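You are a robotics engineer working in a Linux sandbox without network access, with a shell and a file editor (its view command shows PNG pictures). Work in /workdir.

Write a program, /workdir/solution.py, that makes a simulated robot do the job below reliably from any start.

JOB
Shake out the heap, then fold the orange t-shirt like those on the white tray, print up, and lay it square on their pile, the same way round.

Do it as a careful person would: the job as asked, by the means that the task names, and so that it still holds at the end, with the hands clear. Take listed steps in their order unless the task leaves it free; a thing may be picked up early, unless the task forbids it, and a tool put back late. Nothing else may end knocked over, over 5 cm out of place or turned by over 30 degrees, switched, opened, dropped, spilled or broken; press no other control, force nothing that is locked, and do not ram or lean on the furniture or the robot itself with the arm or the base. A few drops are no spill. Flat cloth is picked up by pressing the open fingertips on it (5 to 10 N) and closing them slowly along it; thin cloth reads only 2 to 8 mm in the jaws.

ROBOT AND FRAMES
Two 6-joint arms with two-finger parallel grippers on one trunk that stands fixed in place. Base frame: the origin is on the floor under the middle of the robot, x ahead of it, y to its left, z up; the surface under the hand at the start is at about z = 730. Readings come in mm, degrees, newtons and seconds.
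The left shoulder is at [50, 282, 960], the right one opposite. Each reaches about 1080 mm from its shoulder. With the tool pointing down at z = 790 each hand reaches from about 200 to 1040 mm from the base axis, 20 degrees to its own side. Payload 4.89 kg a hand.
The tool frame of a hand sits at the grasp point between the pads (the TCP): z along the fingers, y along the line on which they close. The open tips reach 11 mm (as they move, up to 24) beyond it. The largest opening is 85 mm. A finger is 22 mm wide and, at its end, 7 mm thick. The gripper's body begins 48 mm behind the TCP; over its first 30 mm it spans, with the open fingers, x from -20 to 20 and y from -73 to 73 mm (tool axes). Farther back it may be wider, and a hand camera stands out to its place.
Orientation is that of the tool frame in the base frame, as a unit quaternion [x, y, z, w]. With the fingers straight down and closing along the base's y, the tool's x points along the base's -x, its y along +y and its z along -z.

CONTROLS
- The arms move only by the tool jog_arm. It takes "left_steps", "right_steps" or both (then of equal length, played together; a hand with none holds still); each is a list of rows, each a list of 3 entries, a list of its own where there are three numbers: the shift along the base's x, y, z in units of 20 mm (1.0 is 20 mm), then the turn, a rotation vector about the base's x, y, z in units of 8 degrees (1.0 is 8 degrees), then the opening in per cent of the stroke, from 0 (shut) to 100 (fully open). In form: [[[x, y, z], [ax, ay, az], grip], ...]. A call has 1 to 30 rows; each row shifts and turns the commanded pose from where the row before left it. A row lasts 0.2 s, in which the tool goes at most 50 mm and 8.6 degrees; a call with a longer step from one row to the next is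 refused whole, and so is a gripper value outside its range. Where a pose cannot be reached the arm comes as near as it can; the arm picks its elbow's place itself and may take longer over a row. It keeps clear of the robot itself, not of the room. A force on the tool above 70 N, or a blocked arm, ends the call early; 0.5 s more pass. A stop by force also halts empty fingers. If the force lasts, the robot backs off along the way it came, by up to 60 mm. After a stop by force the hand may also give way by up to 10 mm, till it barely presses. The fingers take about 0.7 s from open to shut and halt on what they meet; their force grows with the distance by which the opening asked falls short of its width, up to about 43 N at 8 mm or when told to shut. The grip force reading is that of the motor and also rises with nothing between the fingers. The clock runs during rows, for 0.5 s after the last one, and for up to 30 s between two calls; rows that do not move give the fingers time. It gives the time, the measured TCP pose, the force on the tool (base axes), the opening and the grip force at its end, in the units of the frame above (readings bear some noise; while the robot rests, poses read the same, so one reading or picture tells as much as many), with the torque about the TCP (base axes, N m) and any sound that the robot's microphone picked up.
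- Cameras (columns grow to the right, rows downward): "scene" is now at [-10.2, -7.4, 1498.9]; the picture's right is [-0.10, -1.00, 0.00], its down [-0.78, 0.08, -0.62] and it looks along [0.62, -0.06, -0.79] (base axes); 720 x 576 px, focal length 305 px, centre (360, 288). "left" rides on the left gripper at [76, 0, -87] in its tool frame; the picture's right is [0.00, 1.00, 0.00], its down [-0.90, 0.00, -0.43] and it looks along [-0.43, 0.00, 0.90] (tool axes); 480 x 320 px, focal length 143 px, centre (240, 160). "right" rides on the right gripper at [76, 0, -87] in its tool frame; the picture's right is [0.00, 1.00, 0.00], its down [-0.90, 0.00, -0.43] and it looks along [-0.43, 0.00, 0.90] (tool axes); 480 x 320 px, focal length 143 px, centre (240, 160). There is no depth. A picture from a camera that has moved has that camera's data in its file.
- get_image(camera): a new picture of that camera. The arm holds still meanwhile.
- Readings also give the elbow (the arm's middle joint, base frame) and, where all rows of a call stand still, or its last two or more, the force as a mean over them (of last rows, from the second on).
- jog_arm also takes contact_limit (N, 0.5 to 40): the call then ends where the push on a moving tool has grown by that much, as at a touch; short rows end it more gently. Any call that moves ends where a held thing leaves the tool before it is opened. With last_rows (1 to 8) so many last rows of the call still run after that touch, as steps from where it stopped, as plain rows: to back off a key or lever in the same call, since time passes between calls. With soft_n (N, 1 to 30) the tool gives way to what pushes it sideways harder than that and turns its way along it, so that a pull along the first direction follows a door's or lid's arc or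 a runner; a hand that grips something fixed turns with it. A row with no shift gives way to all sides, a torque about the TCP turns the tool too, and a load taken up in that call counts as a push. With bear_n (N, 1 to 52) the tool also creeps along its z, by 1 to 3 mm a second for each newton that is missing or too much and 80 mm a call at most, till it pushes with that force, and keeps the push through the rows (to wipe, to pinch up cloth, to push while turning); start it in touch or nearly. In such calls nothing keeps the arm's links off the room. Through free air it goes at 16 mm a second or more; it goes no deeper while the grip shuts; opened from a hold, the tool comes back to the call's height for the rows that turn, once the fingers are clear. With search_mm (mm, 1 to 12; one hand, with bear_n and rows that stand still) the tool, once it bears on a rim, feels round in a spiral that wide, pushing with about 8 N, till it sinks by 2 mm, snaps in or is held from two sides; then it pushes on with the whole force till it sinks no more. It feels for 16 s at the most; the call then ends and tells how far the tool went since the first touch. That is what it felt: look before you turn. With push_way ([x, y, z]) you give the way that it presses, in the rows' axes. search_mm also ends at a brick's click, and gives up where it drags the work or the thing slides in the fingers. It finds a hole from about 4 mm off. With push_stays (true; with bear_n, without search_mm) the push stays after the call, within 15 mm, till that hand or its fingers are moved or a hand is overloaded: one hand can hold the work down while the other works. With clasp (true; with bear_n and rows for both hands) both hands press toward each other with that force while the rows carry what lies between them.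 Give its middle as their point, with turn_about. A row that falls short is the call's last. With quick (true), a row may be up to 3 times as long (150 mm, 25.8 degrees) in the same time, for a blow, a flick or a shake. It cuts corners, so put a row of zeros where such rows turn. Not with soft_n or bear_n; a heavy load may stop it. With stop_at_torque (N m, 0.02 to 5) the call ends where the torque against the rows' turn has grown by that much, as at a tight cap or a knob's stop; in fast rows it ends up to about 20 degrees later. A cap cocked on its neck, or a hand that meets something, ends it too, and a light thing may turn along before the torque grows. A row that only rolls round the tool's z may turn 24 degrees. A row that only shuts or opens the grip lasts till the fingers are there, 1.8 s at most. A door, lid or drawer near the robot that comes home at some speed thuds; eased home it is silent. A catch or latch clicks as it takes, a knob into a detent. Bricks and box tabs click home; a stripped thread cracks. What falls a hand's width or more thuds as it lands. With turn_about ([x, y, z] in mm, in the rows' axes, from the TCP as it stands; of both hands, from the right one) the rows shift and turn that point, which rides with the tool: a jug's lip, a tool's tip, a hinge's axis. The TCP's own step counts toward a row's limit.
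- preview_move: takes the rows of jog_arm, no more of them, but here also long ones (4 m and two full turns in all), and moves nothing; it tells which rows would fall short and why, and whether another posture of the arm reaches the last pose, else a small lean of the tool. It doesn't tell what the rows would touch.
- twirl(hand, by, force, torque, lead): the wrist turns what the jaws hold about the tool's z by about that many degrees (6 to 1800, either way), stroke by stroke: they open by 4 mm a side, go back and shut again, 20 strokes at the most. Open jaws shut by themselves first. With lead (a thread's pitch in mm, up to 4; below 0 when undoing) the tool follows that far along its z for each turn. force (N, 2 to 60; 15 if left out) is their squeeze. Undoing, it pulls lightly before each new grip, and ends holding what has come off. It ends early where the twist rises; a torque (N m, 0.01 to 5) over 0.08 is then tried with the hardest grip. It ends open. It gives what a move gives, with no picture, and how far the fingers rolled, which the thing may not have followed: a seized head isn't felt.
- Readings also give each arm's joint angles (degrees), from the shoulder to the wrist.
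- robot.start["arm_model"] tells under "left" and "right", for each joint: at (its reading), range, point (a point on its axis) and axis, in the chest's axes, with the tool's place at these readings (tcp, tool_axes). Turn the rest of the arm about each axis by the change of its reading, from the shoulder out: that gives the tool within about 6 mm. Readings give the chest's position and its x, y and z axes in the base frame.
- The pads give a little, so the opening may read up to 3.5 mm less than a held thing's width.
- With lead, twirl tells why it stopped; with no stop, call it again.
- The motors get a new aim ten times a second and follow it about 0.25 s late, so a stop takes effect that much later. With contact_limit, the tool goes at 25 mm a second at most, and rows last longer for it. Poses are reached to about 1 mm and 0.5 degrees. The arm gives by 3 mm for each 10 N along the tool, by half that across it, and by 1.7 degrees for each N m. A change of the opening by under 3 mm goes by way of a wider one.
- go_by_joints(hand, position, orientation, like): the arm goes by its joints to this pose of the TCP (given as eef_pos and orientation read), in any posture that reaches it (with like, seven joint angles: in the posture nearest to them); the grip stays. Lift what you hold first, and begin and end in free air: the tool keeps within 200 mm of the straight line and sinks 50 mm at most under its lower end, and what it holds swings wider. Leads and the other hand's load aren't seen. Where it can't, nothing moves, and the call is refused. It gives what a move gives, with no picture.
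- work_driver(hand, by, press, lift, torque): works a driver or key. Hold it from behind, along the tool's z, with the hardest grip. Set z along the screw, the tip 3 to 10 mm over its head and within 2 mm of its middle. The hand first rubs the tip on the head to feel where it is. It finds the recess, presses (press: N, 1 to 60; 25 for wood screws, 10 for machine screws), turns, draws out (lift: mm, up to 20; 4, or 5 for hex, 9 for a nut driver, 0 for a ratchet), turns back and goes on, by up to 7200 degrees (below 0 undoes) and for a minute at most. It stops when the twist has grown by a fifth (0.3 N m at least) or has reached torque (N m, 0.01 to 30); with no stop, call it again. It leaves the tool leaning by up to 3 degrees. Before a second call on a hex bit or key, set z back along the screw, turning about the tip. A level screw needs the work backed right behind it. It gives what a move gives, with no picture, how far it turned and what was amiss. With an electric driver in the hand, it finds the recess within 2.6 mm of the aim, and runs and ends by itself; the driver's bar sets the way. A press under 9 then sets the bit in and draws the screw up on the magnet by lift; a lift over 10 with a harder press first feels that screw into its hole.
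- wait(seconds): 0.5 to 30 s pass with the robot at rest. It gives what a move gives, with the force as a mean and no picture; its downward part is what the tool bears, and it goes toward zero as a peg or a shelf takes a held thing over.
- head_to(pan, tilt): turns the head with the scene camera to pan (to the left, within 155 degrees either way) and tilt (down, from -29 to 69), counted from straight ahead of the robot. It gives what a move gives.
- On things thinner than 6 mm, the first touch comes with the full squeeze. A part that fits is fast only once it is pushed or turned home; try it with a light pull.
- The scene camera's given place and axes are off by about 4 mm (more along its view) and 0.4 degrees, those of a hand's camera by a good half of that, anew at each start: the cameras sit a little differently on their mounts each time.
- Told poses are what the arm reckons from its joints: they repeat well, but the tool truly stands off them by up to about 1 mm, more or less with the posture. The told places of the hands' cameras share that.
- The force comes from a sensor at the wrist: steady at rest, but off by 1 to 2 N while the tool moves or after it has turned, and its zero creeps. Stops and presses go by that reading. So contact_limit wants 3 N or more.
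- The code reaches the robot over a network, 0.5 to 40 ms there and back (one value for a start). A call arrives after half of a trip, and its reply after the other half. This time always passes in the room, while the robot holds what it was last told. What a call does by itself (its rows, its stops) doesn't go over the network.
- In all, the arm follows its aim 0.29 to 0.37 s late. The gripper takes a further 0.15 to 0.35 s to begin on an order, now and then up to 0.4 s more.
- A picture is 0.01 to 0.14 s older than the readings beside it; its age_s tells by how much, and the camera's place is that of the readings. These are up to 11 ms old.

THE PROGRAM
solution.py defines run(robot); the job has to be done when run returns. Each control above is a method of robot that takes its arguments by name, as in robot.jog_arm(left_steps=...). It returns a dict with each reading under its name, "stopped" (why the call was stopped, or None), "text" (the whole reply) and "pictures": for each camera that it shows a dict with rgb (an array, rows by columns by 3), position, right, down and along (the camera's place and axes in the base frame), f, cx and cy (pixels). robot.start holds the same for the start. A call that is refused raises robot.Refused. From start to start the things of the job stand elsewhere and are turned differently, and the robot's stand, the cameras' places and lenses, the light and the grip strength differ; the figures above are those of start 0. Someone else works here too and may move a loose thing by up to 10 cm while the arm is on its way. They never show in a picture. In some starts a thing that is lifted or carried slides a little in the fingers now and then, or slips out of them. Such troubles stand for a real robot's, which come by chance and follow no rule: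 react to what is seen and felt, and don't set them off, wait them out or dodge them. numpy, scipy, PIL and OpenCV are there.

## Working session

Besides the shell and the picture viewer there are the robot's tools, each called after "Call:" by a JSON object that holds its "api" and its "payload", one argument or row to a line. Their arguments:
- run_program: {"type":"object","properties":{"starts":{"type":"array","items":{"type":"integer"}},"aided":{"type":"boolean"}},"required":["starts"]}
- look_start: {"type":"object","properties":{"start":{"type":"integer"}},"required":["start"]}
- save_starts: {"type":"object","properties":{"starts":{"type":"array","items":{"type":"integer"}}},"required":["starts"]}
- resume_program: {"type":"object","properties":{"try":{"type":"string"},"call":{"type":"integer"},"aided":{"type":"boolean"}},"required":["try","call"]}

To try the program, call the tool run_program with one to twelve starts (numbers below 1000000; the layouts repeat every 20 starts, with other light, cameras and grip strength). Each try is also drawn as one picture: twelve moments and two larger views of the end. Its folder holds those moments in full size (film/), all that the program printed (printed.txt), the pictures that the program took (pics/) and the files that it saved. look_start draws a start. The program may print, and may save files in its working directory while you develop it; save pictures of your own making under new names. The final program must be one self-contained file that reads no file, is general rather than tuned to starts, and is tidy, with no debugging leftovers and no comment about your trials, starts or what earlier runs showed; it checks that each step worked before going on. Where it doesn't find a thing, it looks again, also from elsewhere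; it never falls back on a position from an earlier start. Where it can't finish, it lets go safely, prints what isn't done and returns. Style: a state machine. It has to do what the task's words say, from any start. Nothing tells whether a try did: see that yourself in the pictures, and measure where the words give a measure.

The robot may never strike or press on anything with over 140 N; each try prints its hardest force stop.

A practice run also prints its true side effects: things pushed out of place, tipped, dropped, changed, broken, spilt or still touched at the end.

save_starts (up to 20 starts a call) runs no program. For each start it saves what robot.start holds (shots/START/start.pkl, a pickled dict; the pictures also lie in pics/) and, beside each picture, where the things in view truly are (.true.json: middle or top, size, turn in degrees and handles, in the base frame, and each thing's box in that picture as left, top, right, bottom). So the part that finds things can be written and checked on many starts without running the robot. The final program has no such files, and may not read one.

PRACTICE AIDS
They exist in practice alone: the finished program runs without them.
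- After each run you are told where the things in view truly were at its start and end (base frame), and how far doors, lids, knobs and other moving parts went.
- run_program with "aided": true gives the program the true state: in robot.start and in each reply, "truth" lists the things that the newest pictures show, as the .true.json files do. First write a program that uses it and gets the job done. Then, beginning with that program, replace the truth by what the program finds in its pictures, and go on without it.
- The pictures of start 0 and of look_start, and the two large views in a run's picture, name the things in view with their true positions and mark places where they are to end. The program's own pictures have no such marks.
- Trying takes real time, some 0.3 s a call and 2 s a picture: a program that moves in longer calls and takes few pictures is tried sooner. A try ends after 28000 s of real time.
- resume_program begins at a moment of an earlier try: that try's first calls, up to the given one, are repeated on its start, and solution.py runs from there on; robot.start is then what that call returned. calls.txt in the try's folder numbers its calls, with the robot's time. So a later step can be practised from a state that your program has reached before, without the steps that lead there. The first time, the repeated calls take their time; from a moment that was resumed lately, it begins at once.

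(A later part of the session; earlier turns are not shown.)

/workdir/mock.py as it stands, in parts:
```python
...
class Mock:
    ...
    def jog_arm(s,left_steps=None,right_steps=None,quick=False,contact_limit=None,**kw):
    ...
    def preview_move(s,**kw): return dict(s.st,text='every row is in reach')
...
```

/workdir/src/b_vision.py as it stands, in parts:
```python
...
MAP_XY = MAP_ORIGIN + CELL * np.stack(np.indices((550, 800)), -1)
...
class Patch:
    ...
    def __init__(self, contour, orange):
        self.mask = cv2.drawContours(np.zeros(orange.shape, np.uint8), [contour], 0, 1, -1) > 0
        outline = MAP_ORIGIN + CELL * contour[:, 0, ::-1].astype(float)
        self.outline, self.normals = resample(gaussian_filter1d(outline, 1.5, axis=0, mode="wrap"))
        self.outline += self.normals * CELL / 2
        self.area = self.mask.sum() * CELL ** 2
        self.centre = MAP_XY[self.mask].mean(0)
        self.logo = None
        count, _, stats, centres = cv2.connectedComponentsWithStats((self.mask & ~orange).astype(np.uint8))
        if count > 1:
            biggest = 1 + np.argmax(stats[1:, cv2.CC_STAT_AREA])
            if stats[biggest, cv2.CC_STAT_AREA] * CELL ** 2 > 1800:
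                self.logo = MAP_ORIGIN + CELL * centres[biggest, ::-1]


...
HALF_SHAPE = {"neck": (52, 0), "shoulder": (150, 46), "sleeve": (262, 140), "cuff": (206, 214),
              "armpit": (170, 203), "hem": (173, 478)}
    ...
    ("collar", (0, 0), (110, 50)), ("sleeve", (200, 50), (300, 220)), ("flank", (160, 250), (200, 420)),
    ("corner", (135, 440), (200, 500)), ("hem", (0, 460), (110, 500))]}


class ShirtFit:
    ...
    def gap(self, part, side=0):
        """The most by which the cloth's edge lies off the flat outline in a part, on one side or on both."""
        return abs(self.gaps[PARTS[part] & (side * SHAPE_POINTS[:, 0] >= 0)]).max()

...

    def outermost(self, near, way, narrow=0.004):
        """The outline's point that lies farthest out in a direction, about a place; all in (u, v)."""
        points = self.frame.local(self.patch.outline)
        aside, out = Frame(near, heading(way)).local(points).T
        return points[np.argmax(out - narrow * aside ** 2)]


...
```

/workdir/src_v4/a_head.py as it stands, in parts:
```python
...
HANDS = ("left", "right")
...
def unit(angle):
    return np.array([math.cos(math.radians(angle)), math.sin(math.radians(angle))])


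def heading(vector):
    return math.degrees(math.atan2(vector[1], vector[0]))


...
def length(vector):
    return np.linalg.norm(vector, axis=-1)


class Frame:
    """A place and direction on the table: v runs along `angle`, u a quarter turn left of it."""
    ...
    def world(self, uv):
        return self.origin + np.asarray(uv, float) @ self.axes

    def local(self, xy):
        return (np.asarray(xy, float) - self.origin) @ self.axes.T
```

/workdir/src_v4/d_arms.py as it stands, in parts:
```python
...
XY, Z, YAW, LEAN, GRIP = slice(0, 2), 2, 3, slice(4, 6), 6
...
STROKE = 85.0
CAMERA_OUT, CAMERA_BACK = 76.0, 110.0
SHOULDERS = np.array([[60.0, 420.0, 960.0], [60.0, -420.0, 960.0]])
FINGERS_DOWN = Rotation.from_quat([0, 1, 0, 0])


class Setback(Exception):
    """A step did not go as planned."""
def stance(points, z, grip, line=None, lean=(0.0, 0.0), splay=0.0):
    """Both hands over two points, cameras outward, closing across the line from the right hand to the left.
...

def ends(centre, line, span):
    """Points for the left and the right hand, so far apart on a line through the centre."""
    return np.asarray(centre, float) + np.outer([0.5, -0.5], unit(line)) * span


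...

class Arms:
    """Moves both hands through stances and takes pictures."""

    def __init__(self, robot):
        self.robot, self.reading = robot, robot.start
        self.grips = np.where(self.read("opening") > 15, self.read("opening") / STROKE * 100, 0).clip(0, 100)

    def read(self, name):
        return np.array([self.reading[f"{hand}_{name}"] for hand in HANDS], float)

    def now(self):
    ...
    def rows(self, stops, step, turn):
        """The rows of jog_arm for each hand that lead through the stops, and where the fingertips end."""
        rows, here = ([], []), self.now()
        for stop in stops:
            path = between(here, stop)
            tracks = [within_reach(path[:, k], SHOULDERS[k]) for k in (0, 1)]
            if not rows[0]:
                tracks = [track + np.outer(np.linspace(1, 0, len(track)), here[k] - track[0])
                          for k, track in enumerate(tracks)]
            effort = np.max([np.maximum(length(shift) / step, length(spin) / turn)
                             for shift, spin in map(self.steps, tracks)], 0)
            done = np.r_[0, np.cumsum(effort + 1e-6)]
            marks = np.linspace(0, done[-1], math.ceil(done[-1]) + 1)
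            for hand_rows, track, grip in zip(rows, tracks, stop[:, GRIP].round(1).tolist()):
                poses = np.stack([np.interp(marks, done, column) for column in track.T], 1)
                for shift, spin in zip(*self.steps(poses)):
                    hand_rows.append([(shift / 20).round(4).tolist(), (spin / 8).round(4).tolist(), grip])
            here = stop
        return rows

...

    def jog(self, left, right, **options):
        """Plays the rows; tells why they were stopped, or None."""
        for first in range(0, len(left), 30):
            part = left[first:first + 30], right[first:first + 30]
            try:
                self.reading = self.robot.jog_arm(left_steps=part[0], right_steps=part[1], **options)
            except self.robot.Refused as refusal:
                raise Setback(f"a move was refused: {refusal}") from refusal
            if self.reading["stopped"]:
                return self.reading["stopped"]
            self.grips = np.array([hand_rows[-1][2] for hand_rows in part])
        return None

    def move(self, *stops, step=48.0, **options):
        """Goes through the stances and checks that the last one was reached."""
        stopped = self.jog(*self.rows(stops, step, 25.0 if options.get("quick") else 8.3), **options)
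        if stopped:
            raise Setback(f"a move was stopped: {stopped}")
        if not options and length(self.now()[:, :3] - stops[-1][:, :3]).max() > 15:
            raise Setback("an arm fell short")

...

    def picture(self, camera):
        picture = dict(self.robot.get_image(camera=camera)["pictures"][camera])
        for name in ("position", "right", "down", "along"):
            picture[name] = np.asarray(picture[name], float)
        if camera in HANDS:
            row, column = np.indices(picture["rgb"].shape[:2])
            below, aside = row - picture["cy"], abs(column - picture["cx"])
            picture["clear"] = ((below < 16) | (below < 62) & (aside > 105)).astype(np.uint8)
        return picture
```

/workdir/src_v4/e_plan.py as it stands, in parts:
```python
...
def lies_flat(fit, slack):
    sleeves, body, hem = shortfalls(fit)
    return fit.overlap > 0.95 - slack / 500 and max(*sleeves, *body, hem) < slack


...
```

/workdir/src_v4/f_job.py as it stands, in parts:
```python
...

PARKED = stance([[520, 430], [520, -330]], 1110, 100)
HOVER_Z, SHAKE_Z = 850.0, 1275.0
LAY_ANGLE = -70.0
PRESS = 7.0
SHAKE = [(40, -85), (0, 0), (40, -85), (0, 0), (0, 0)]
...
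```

View /workdir/v/a.png

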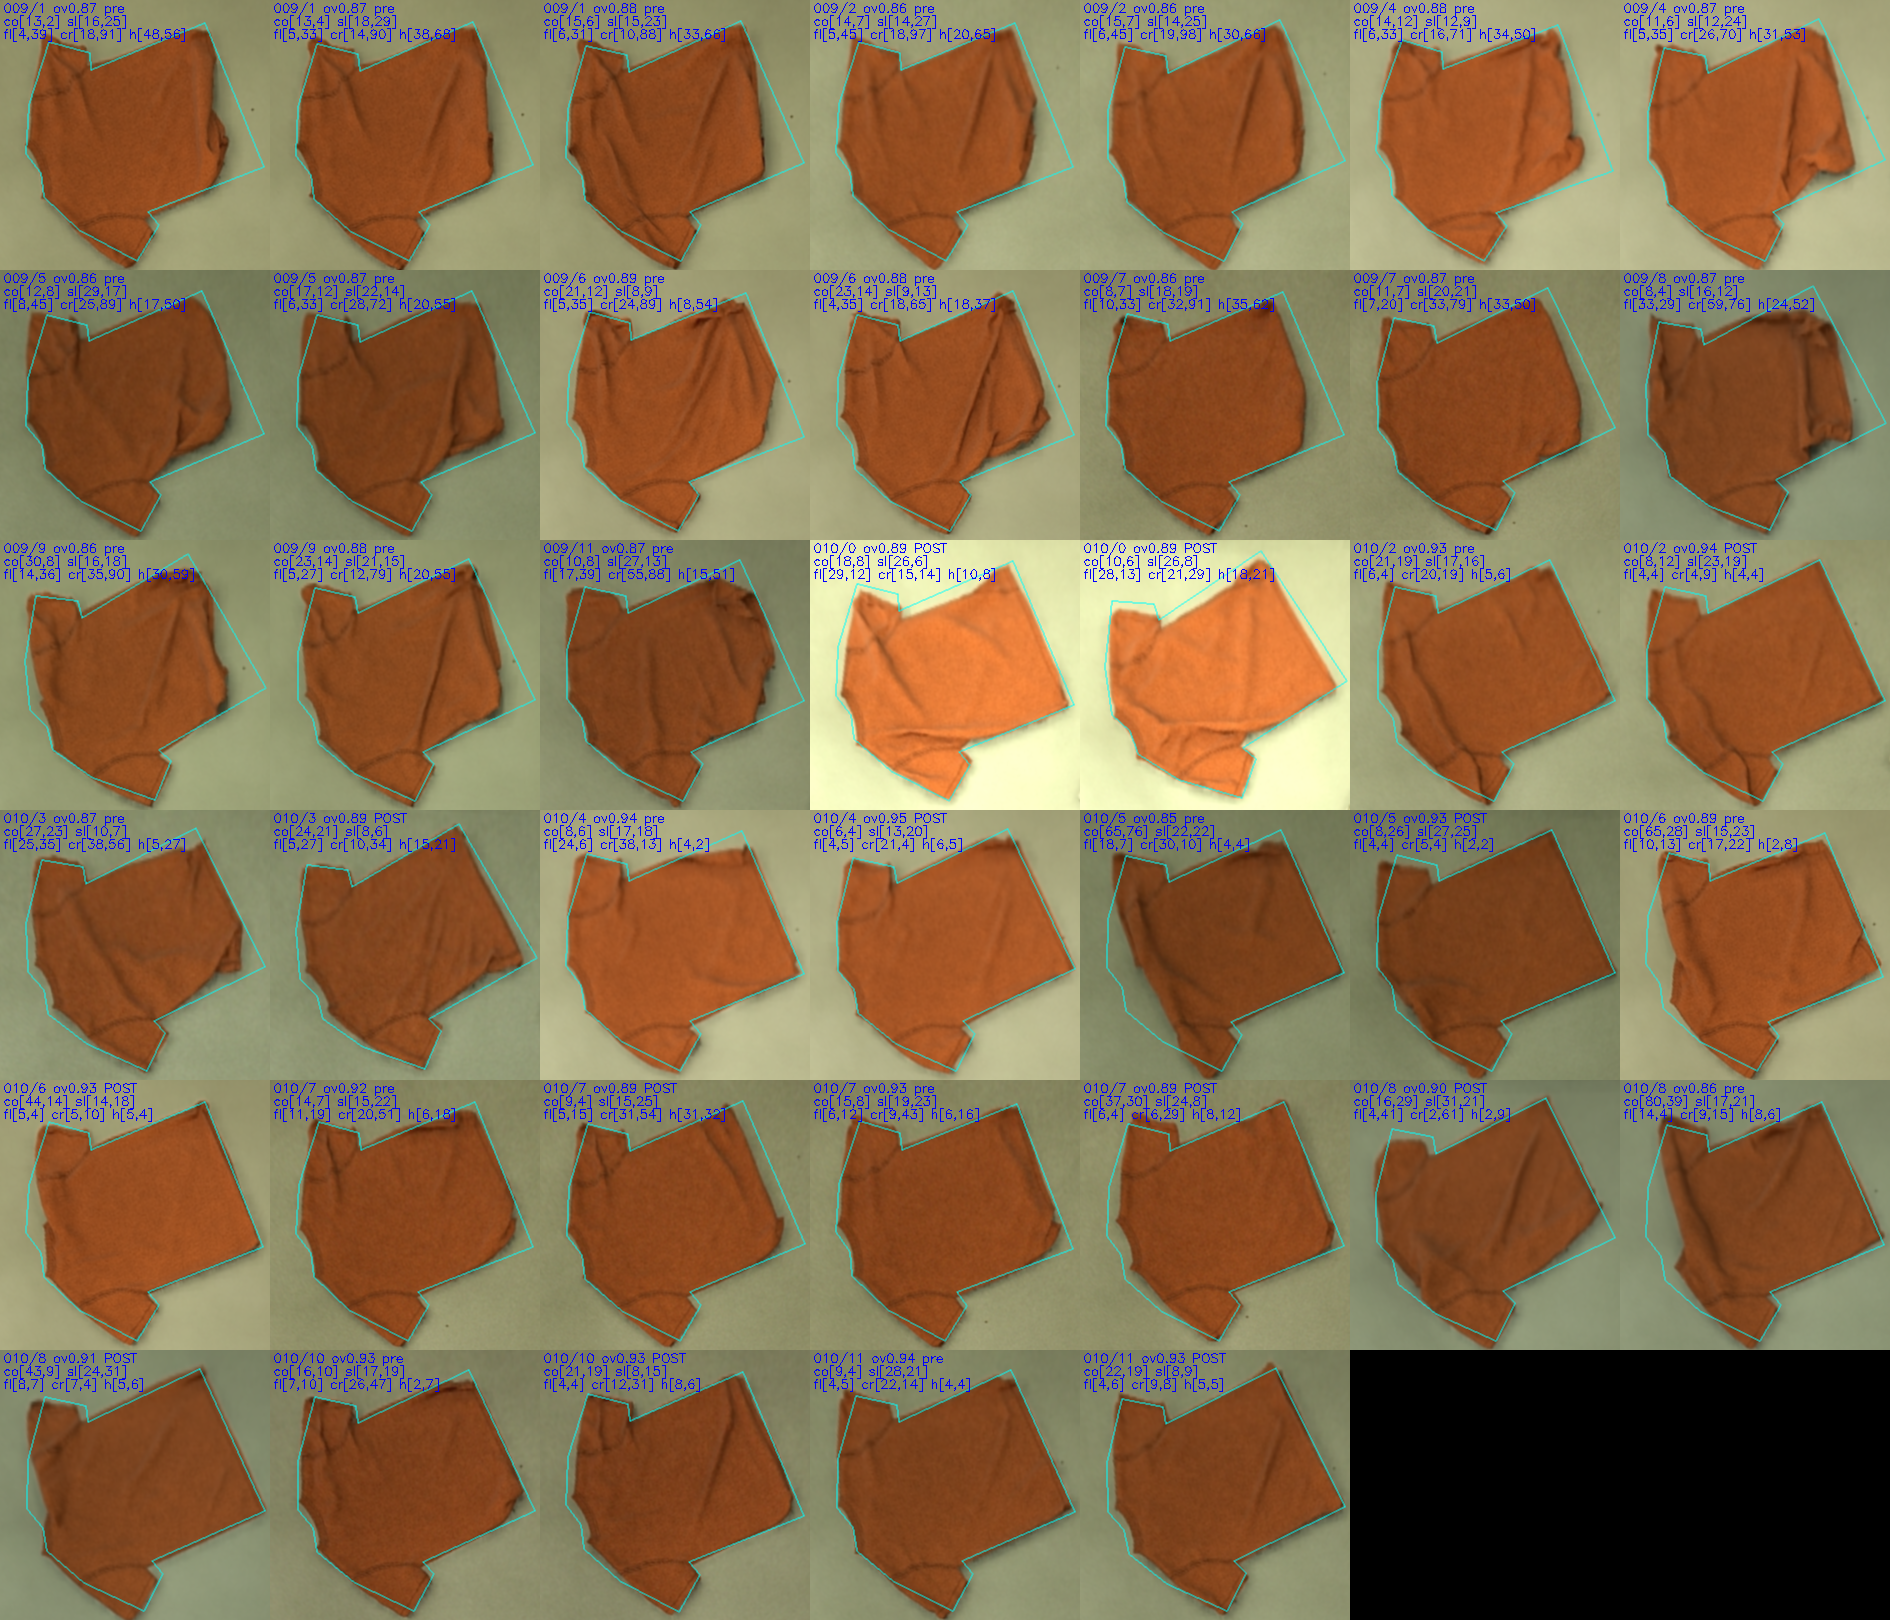

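```bash
cd /workdir; python3 - <<'EOF'
s=open('src/b_vision.py').read()
s=s.replace('''    def outermost(self, near, way, narrow=0.004):
        """The outline's point that lies farthest out in a direction, about a place; all in (u, v)."""
        points = self.frame.local(self.patch.outline)
        aside, out = Frame(near, heading(way)).local(points).T
        return points[np.argmax(out - narrow * aside ** 2)]
''','''    def lies_flat(self, leeway):
        return all(self.gap(part) < leeway * most for part, most in FLAT_GAPS.items())

    def corner(self, name, side):
        """Where the tip of a sleeve or a corner of the hem lies, and the way from it into the cloth."""
        way, narrow = ((side, 0), 0.003) if name == "sleeve" else (unit(90 - 45 * side), 0.006)
        way = way @ self.frame.axes
        expected = self.frame.world(np.multiply(HALF_SHAPE[name], (side, 1)))
        aside, out = Frame(expected, heading(way)).local(self.patch.outline).T
        return self.patch.outline[np.argmax(out - narrow * aside ** 2)], -way
''')
s=s.replace('''    ("corner", (135, 440), (200, 500)), ("hem", (0, 460), (110, 500))]}
''','''    ("corner", (135, 440), (200, 500)), ("hem", (0, 460), (110, 500))]}
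FLAT_GAPS = {"collar": 20, "sleeve": 32, "flank": 14, "corner": 26, "hem": 14}
''')
s=s.replace('''        self.centre = MAP_XY[self.mask].mean(0)
''','''        self.centre = MAP_XY[self.mask].mean(0)
        self.middle = (self.outline.min(0) + self.outline.max(0)) / 2
''')
open('src/b_vision.py','w').write(s)

s=open('src/d_arms.py').read()
s=s.replace('''FINGERS_DOWN = Rotation.from_quat([0, 1, 0, 0])
''','''FINGERS_DOWN = Rotation.from_quat([0, 1, 0, 0])
ROW_STEP, ROW_TURN, MOST_ROWS = 48.0, 8.3, 30
''')
s=s.replace('''        """The rows of jog_arm for each hand that lead through the stops, and where the fingertips end."""''','''        """The rows of jog_arm for each hand that lead through the stops."""''')
a=s.index('    def jog(self'); b=s.index('    def picture(self')
s=s[:a]+'''    def move(self, *stops, step=ROW_STEP, quick=False):
        """Goes through the stances, so many mm a row at most, and checks that the last one was reached."""
        left, right = self.rows(stops, step, ROW_TURN * (3 if quick else 1))
        for first in range(0, len(left), MOST_ROWS):
            part = left[first:first + MOST_ROWS], right[first:first + MOST_ROWS]
            self.reading = self.robot.jog_arm(left_steps=part[0], right_steps=part[1], quick=quick)
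            if self.reading["stopped"]:
                raise Setback(f"a move was stopped: {self.reading['stopped']}")
            self.grips = np.array([hand_rows[-1][2] for hand_rows in part])
        if not quick and length(self.now()[:, :3] - stops[-1][:, :3]).max() > 15:
            raise Setback("an arm fell short")

    def can_reach(self, *stops):
        left, right = self.rows(stops, ROW_STEP, ROW_TURN)
        preview = self.robot.preview_move(left_steps=left[:MOST_ROWS], right_steps=right[:MOST_ROWS])
        return "short" not in preview["text"]

'''+s[b:]
s=s.replace('''def ends(centre''','''def opening(width):
    return np.asarray(width) / STROKE * 100


def ends(centre''')
s=s.replace("np.where(self.read(\"opening\") > 15, self.read(\"opening\") / STROKE * 100, 0).clip(0, 100)","np.where(self.read(\"opening\") > 15, opening(self.read(\"opening\")), 0).clip(0, 100)")
s+='''
    def look_down(self, point, z, height, yaw=0.0):
        """A picture from so high straight above a point, by the hand on that side; the other is parked."""
        both, k = PARKED.copy(), int(point[1] < -60)
        both[k, XY] = point + (CAMERA_OUT - 0.06 * height) * unit(yaw)
        both[k, Z], both[k, YAW] = z + height - CAMERA_BACK, yaw
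        self.move(both)
        return self.picture(HANDS[k])
'''
s=s.replace('''class Arms:''','''PARKED = stance([[520, 430], [520, -330]], 1110, 100)


class Arms:''')
open('src/d_arms.py','w').write(s)
EOF
grep -h "preview" runs/0{08,09,10}_start*/log.txt | sed 's/.*preview//' | cut -c1-150 | sed 's/[0-9]\+/N/g' | sort | uniq -c | sort -rn | head; grep -h TEXT runs/010_start1/log.txt | head -1 | cut -c1-900; cat runs/010_start1/printed.txt | head -3
```

```text
    183  every row is in reach
      1  left hand would fall short: row N (row N: the arm would meet the other arm; short by N.N mm and N.N degrees; another posture of the arm reaches the
04:15:11 t=80.0 #50   jog 19 {}  ([726.4, 416.8, 1003.2], 84.7, [5.6, -1.6, -4.8]) ([350.7, 230.7, 1010.1], 85.1, [0.5, -0.5, 0.2]) TEXT clock: 80.0 | left_eef_pos: [726.4, 416.8, 1003.2] | left_orientation: [0.976, 0.22, -0.003, 0.0] | left_wrist_force: [5.6, -1.6, -4.8] | left_wrist_torque: [0.24, 0.71, 0.13] | left_opening: 84.7 | left_gripper_force: 0.1 | left_joint angles: [-11.3, 24.4, 0.0, 80.6, 104.7, 90.1, -165.9] | left_elbow: [232.8, 448.0, 1347.1] | right_eef_pos: [350.7, 230.7, 1010.1] | right_orientation: [-0.227, 0.974, -0.001, -0.003] | right_wrist_force: [0.5, -0.5, 0.2] | right_wrist_torque: [0.07, 0.07, -0.05] | right_opening: 85.1 | right_gripper_force: 0.1 | right_joint angles: [55.0, 30.6, 0.0, 70.2, 100.4, 89.8, 28.8] | right_elbow: [177.9, -238.8, 1326.1] | right hand out of reach, approached as far as the arm can: row 14 (row 14: the arm would meet the other arm;
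shake_out: an arm fell short
shake_out: an arm fell short
shake_out: an arm fell short
```

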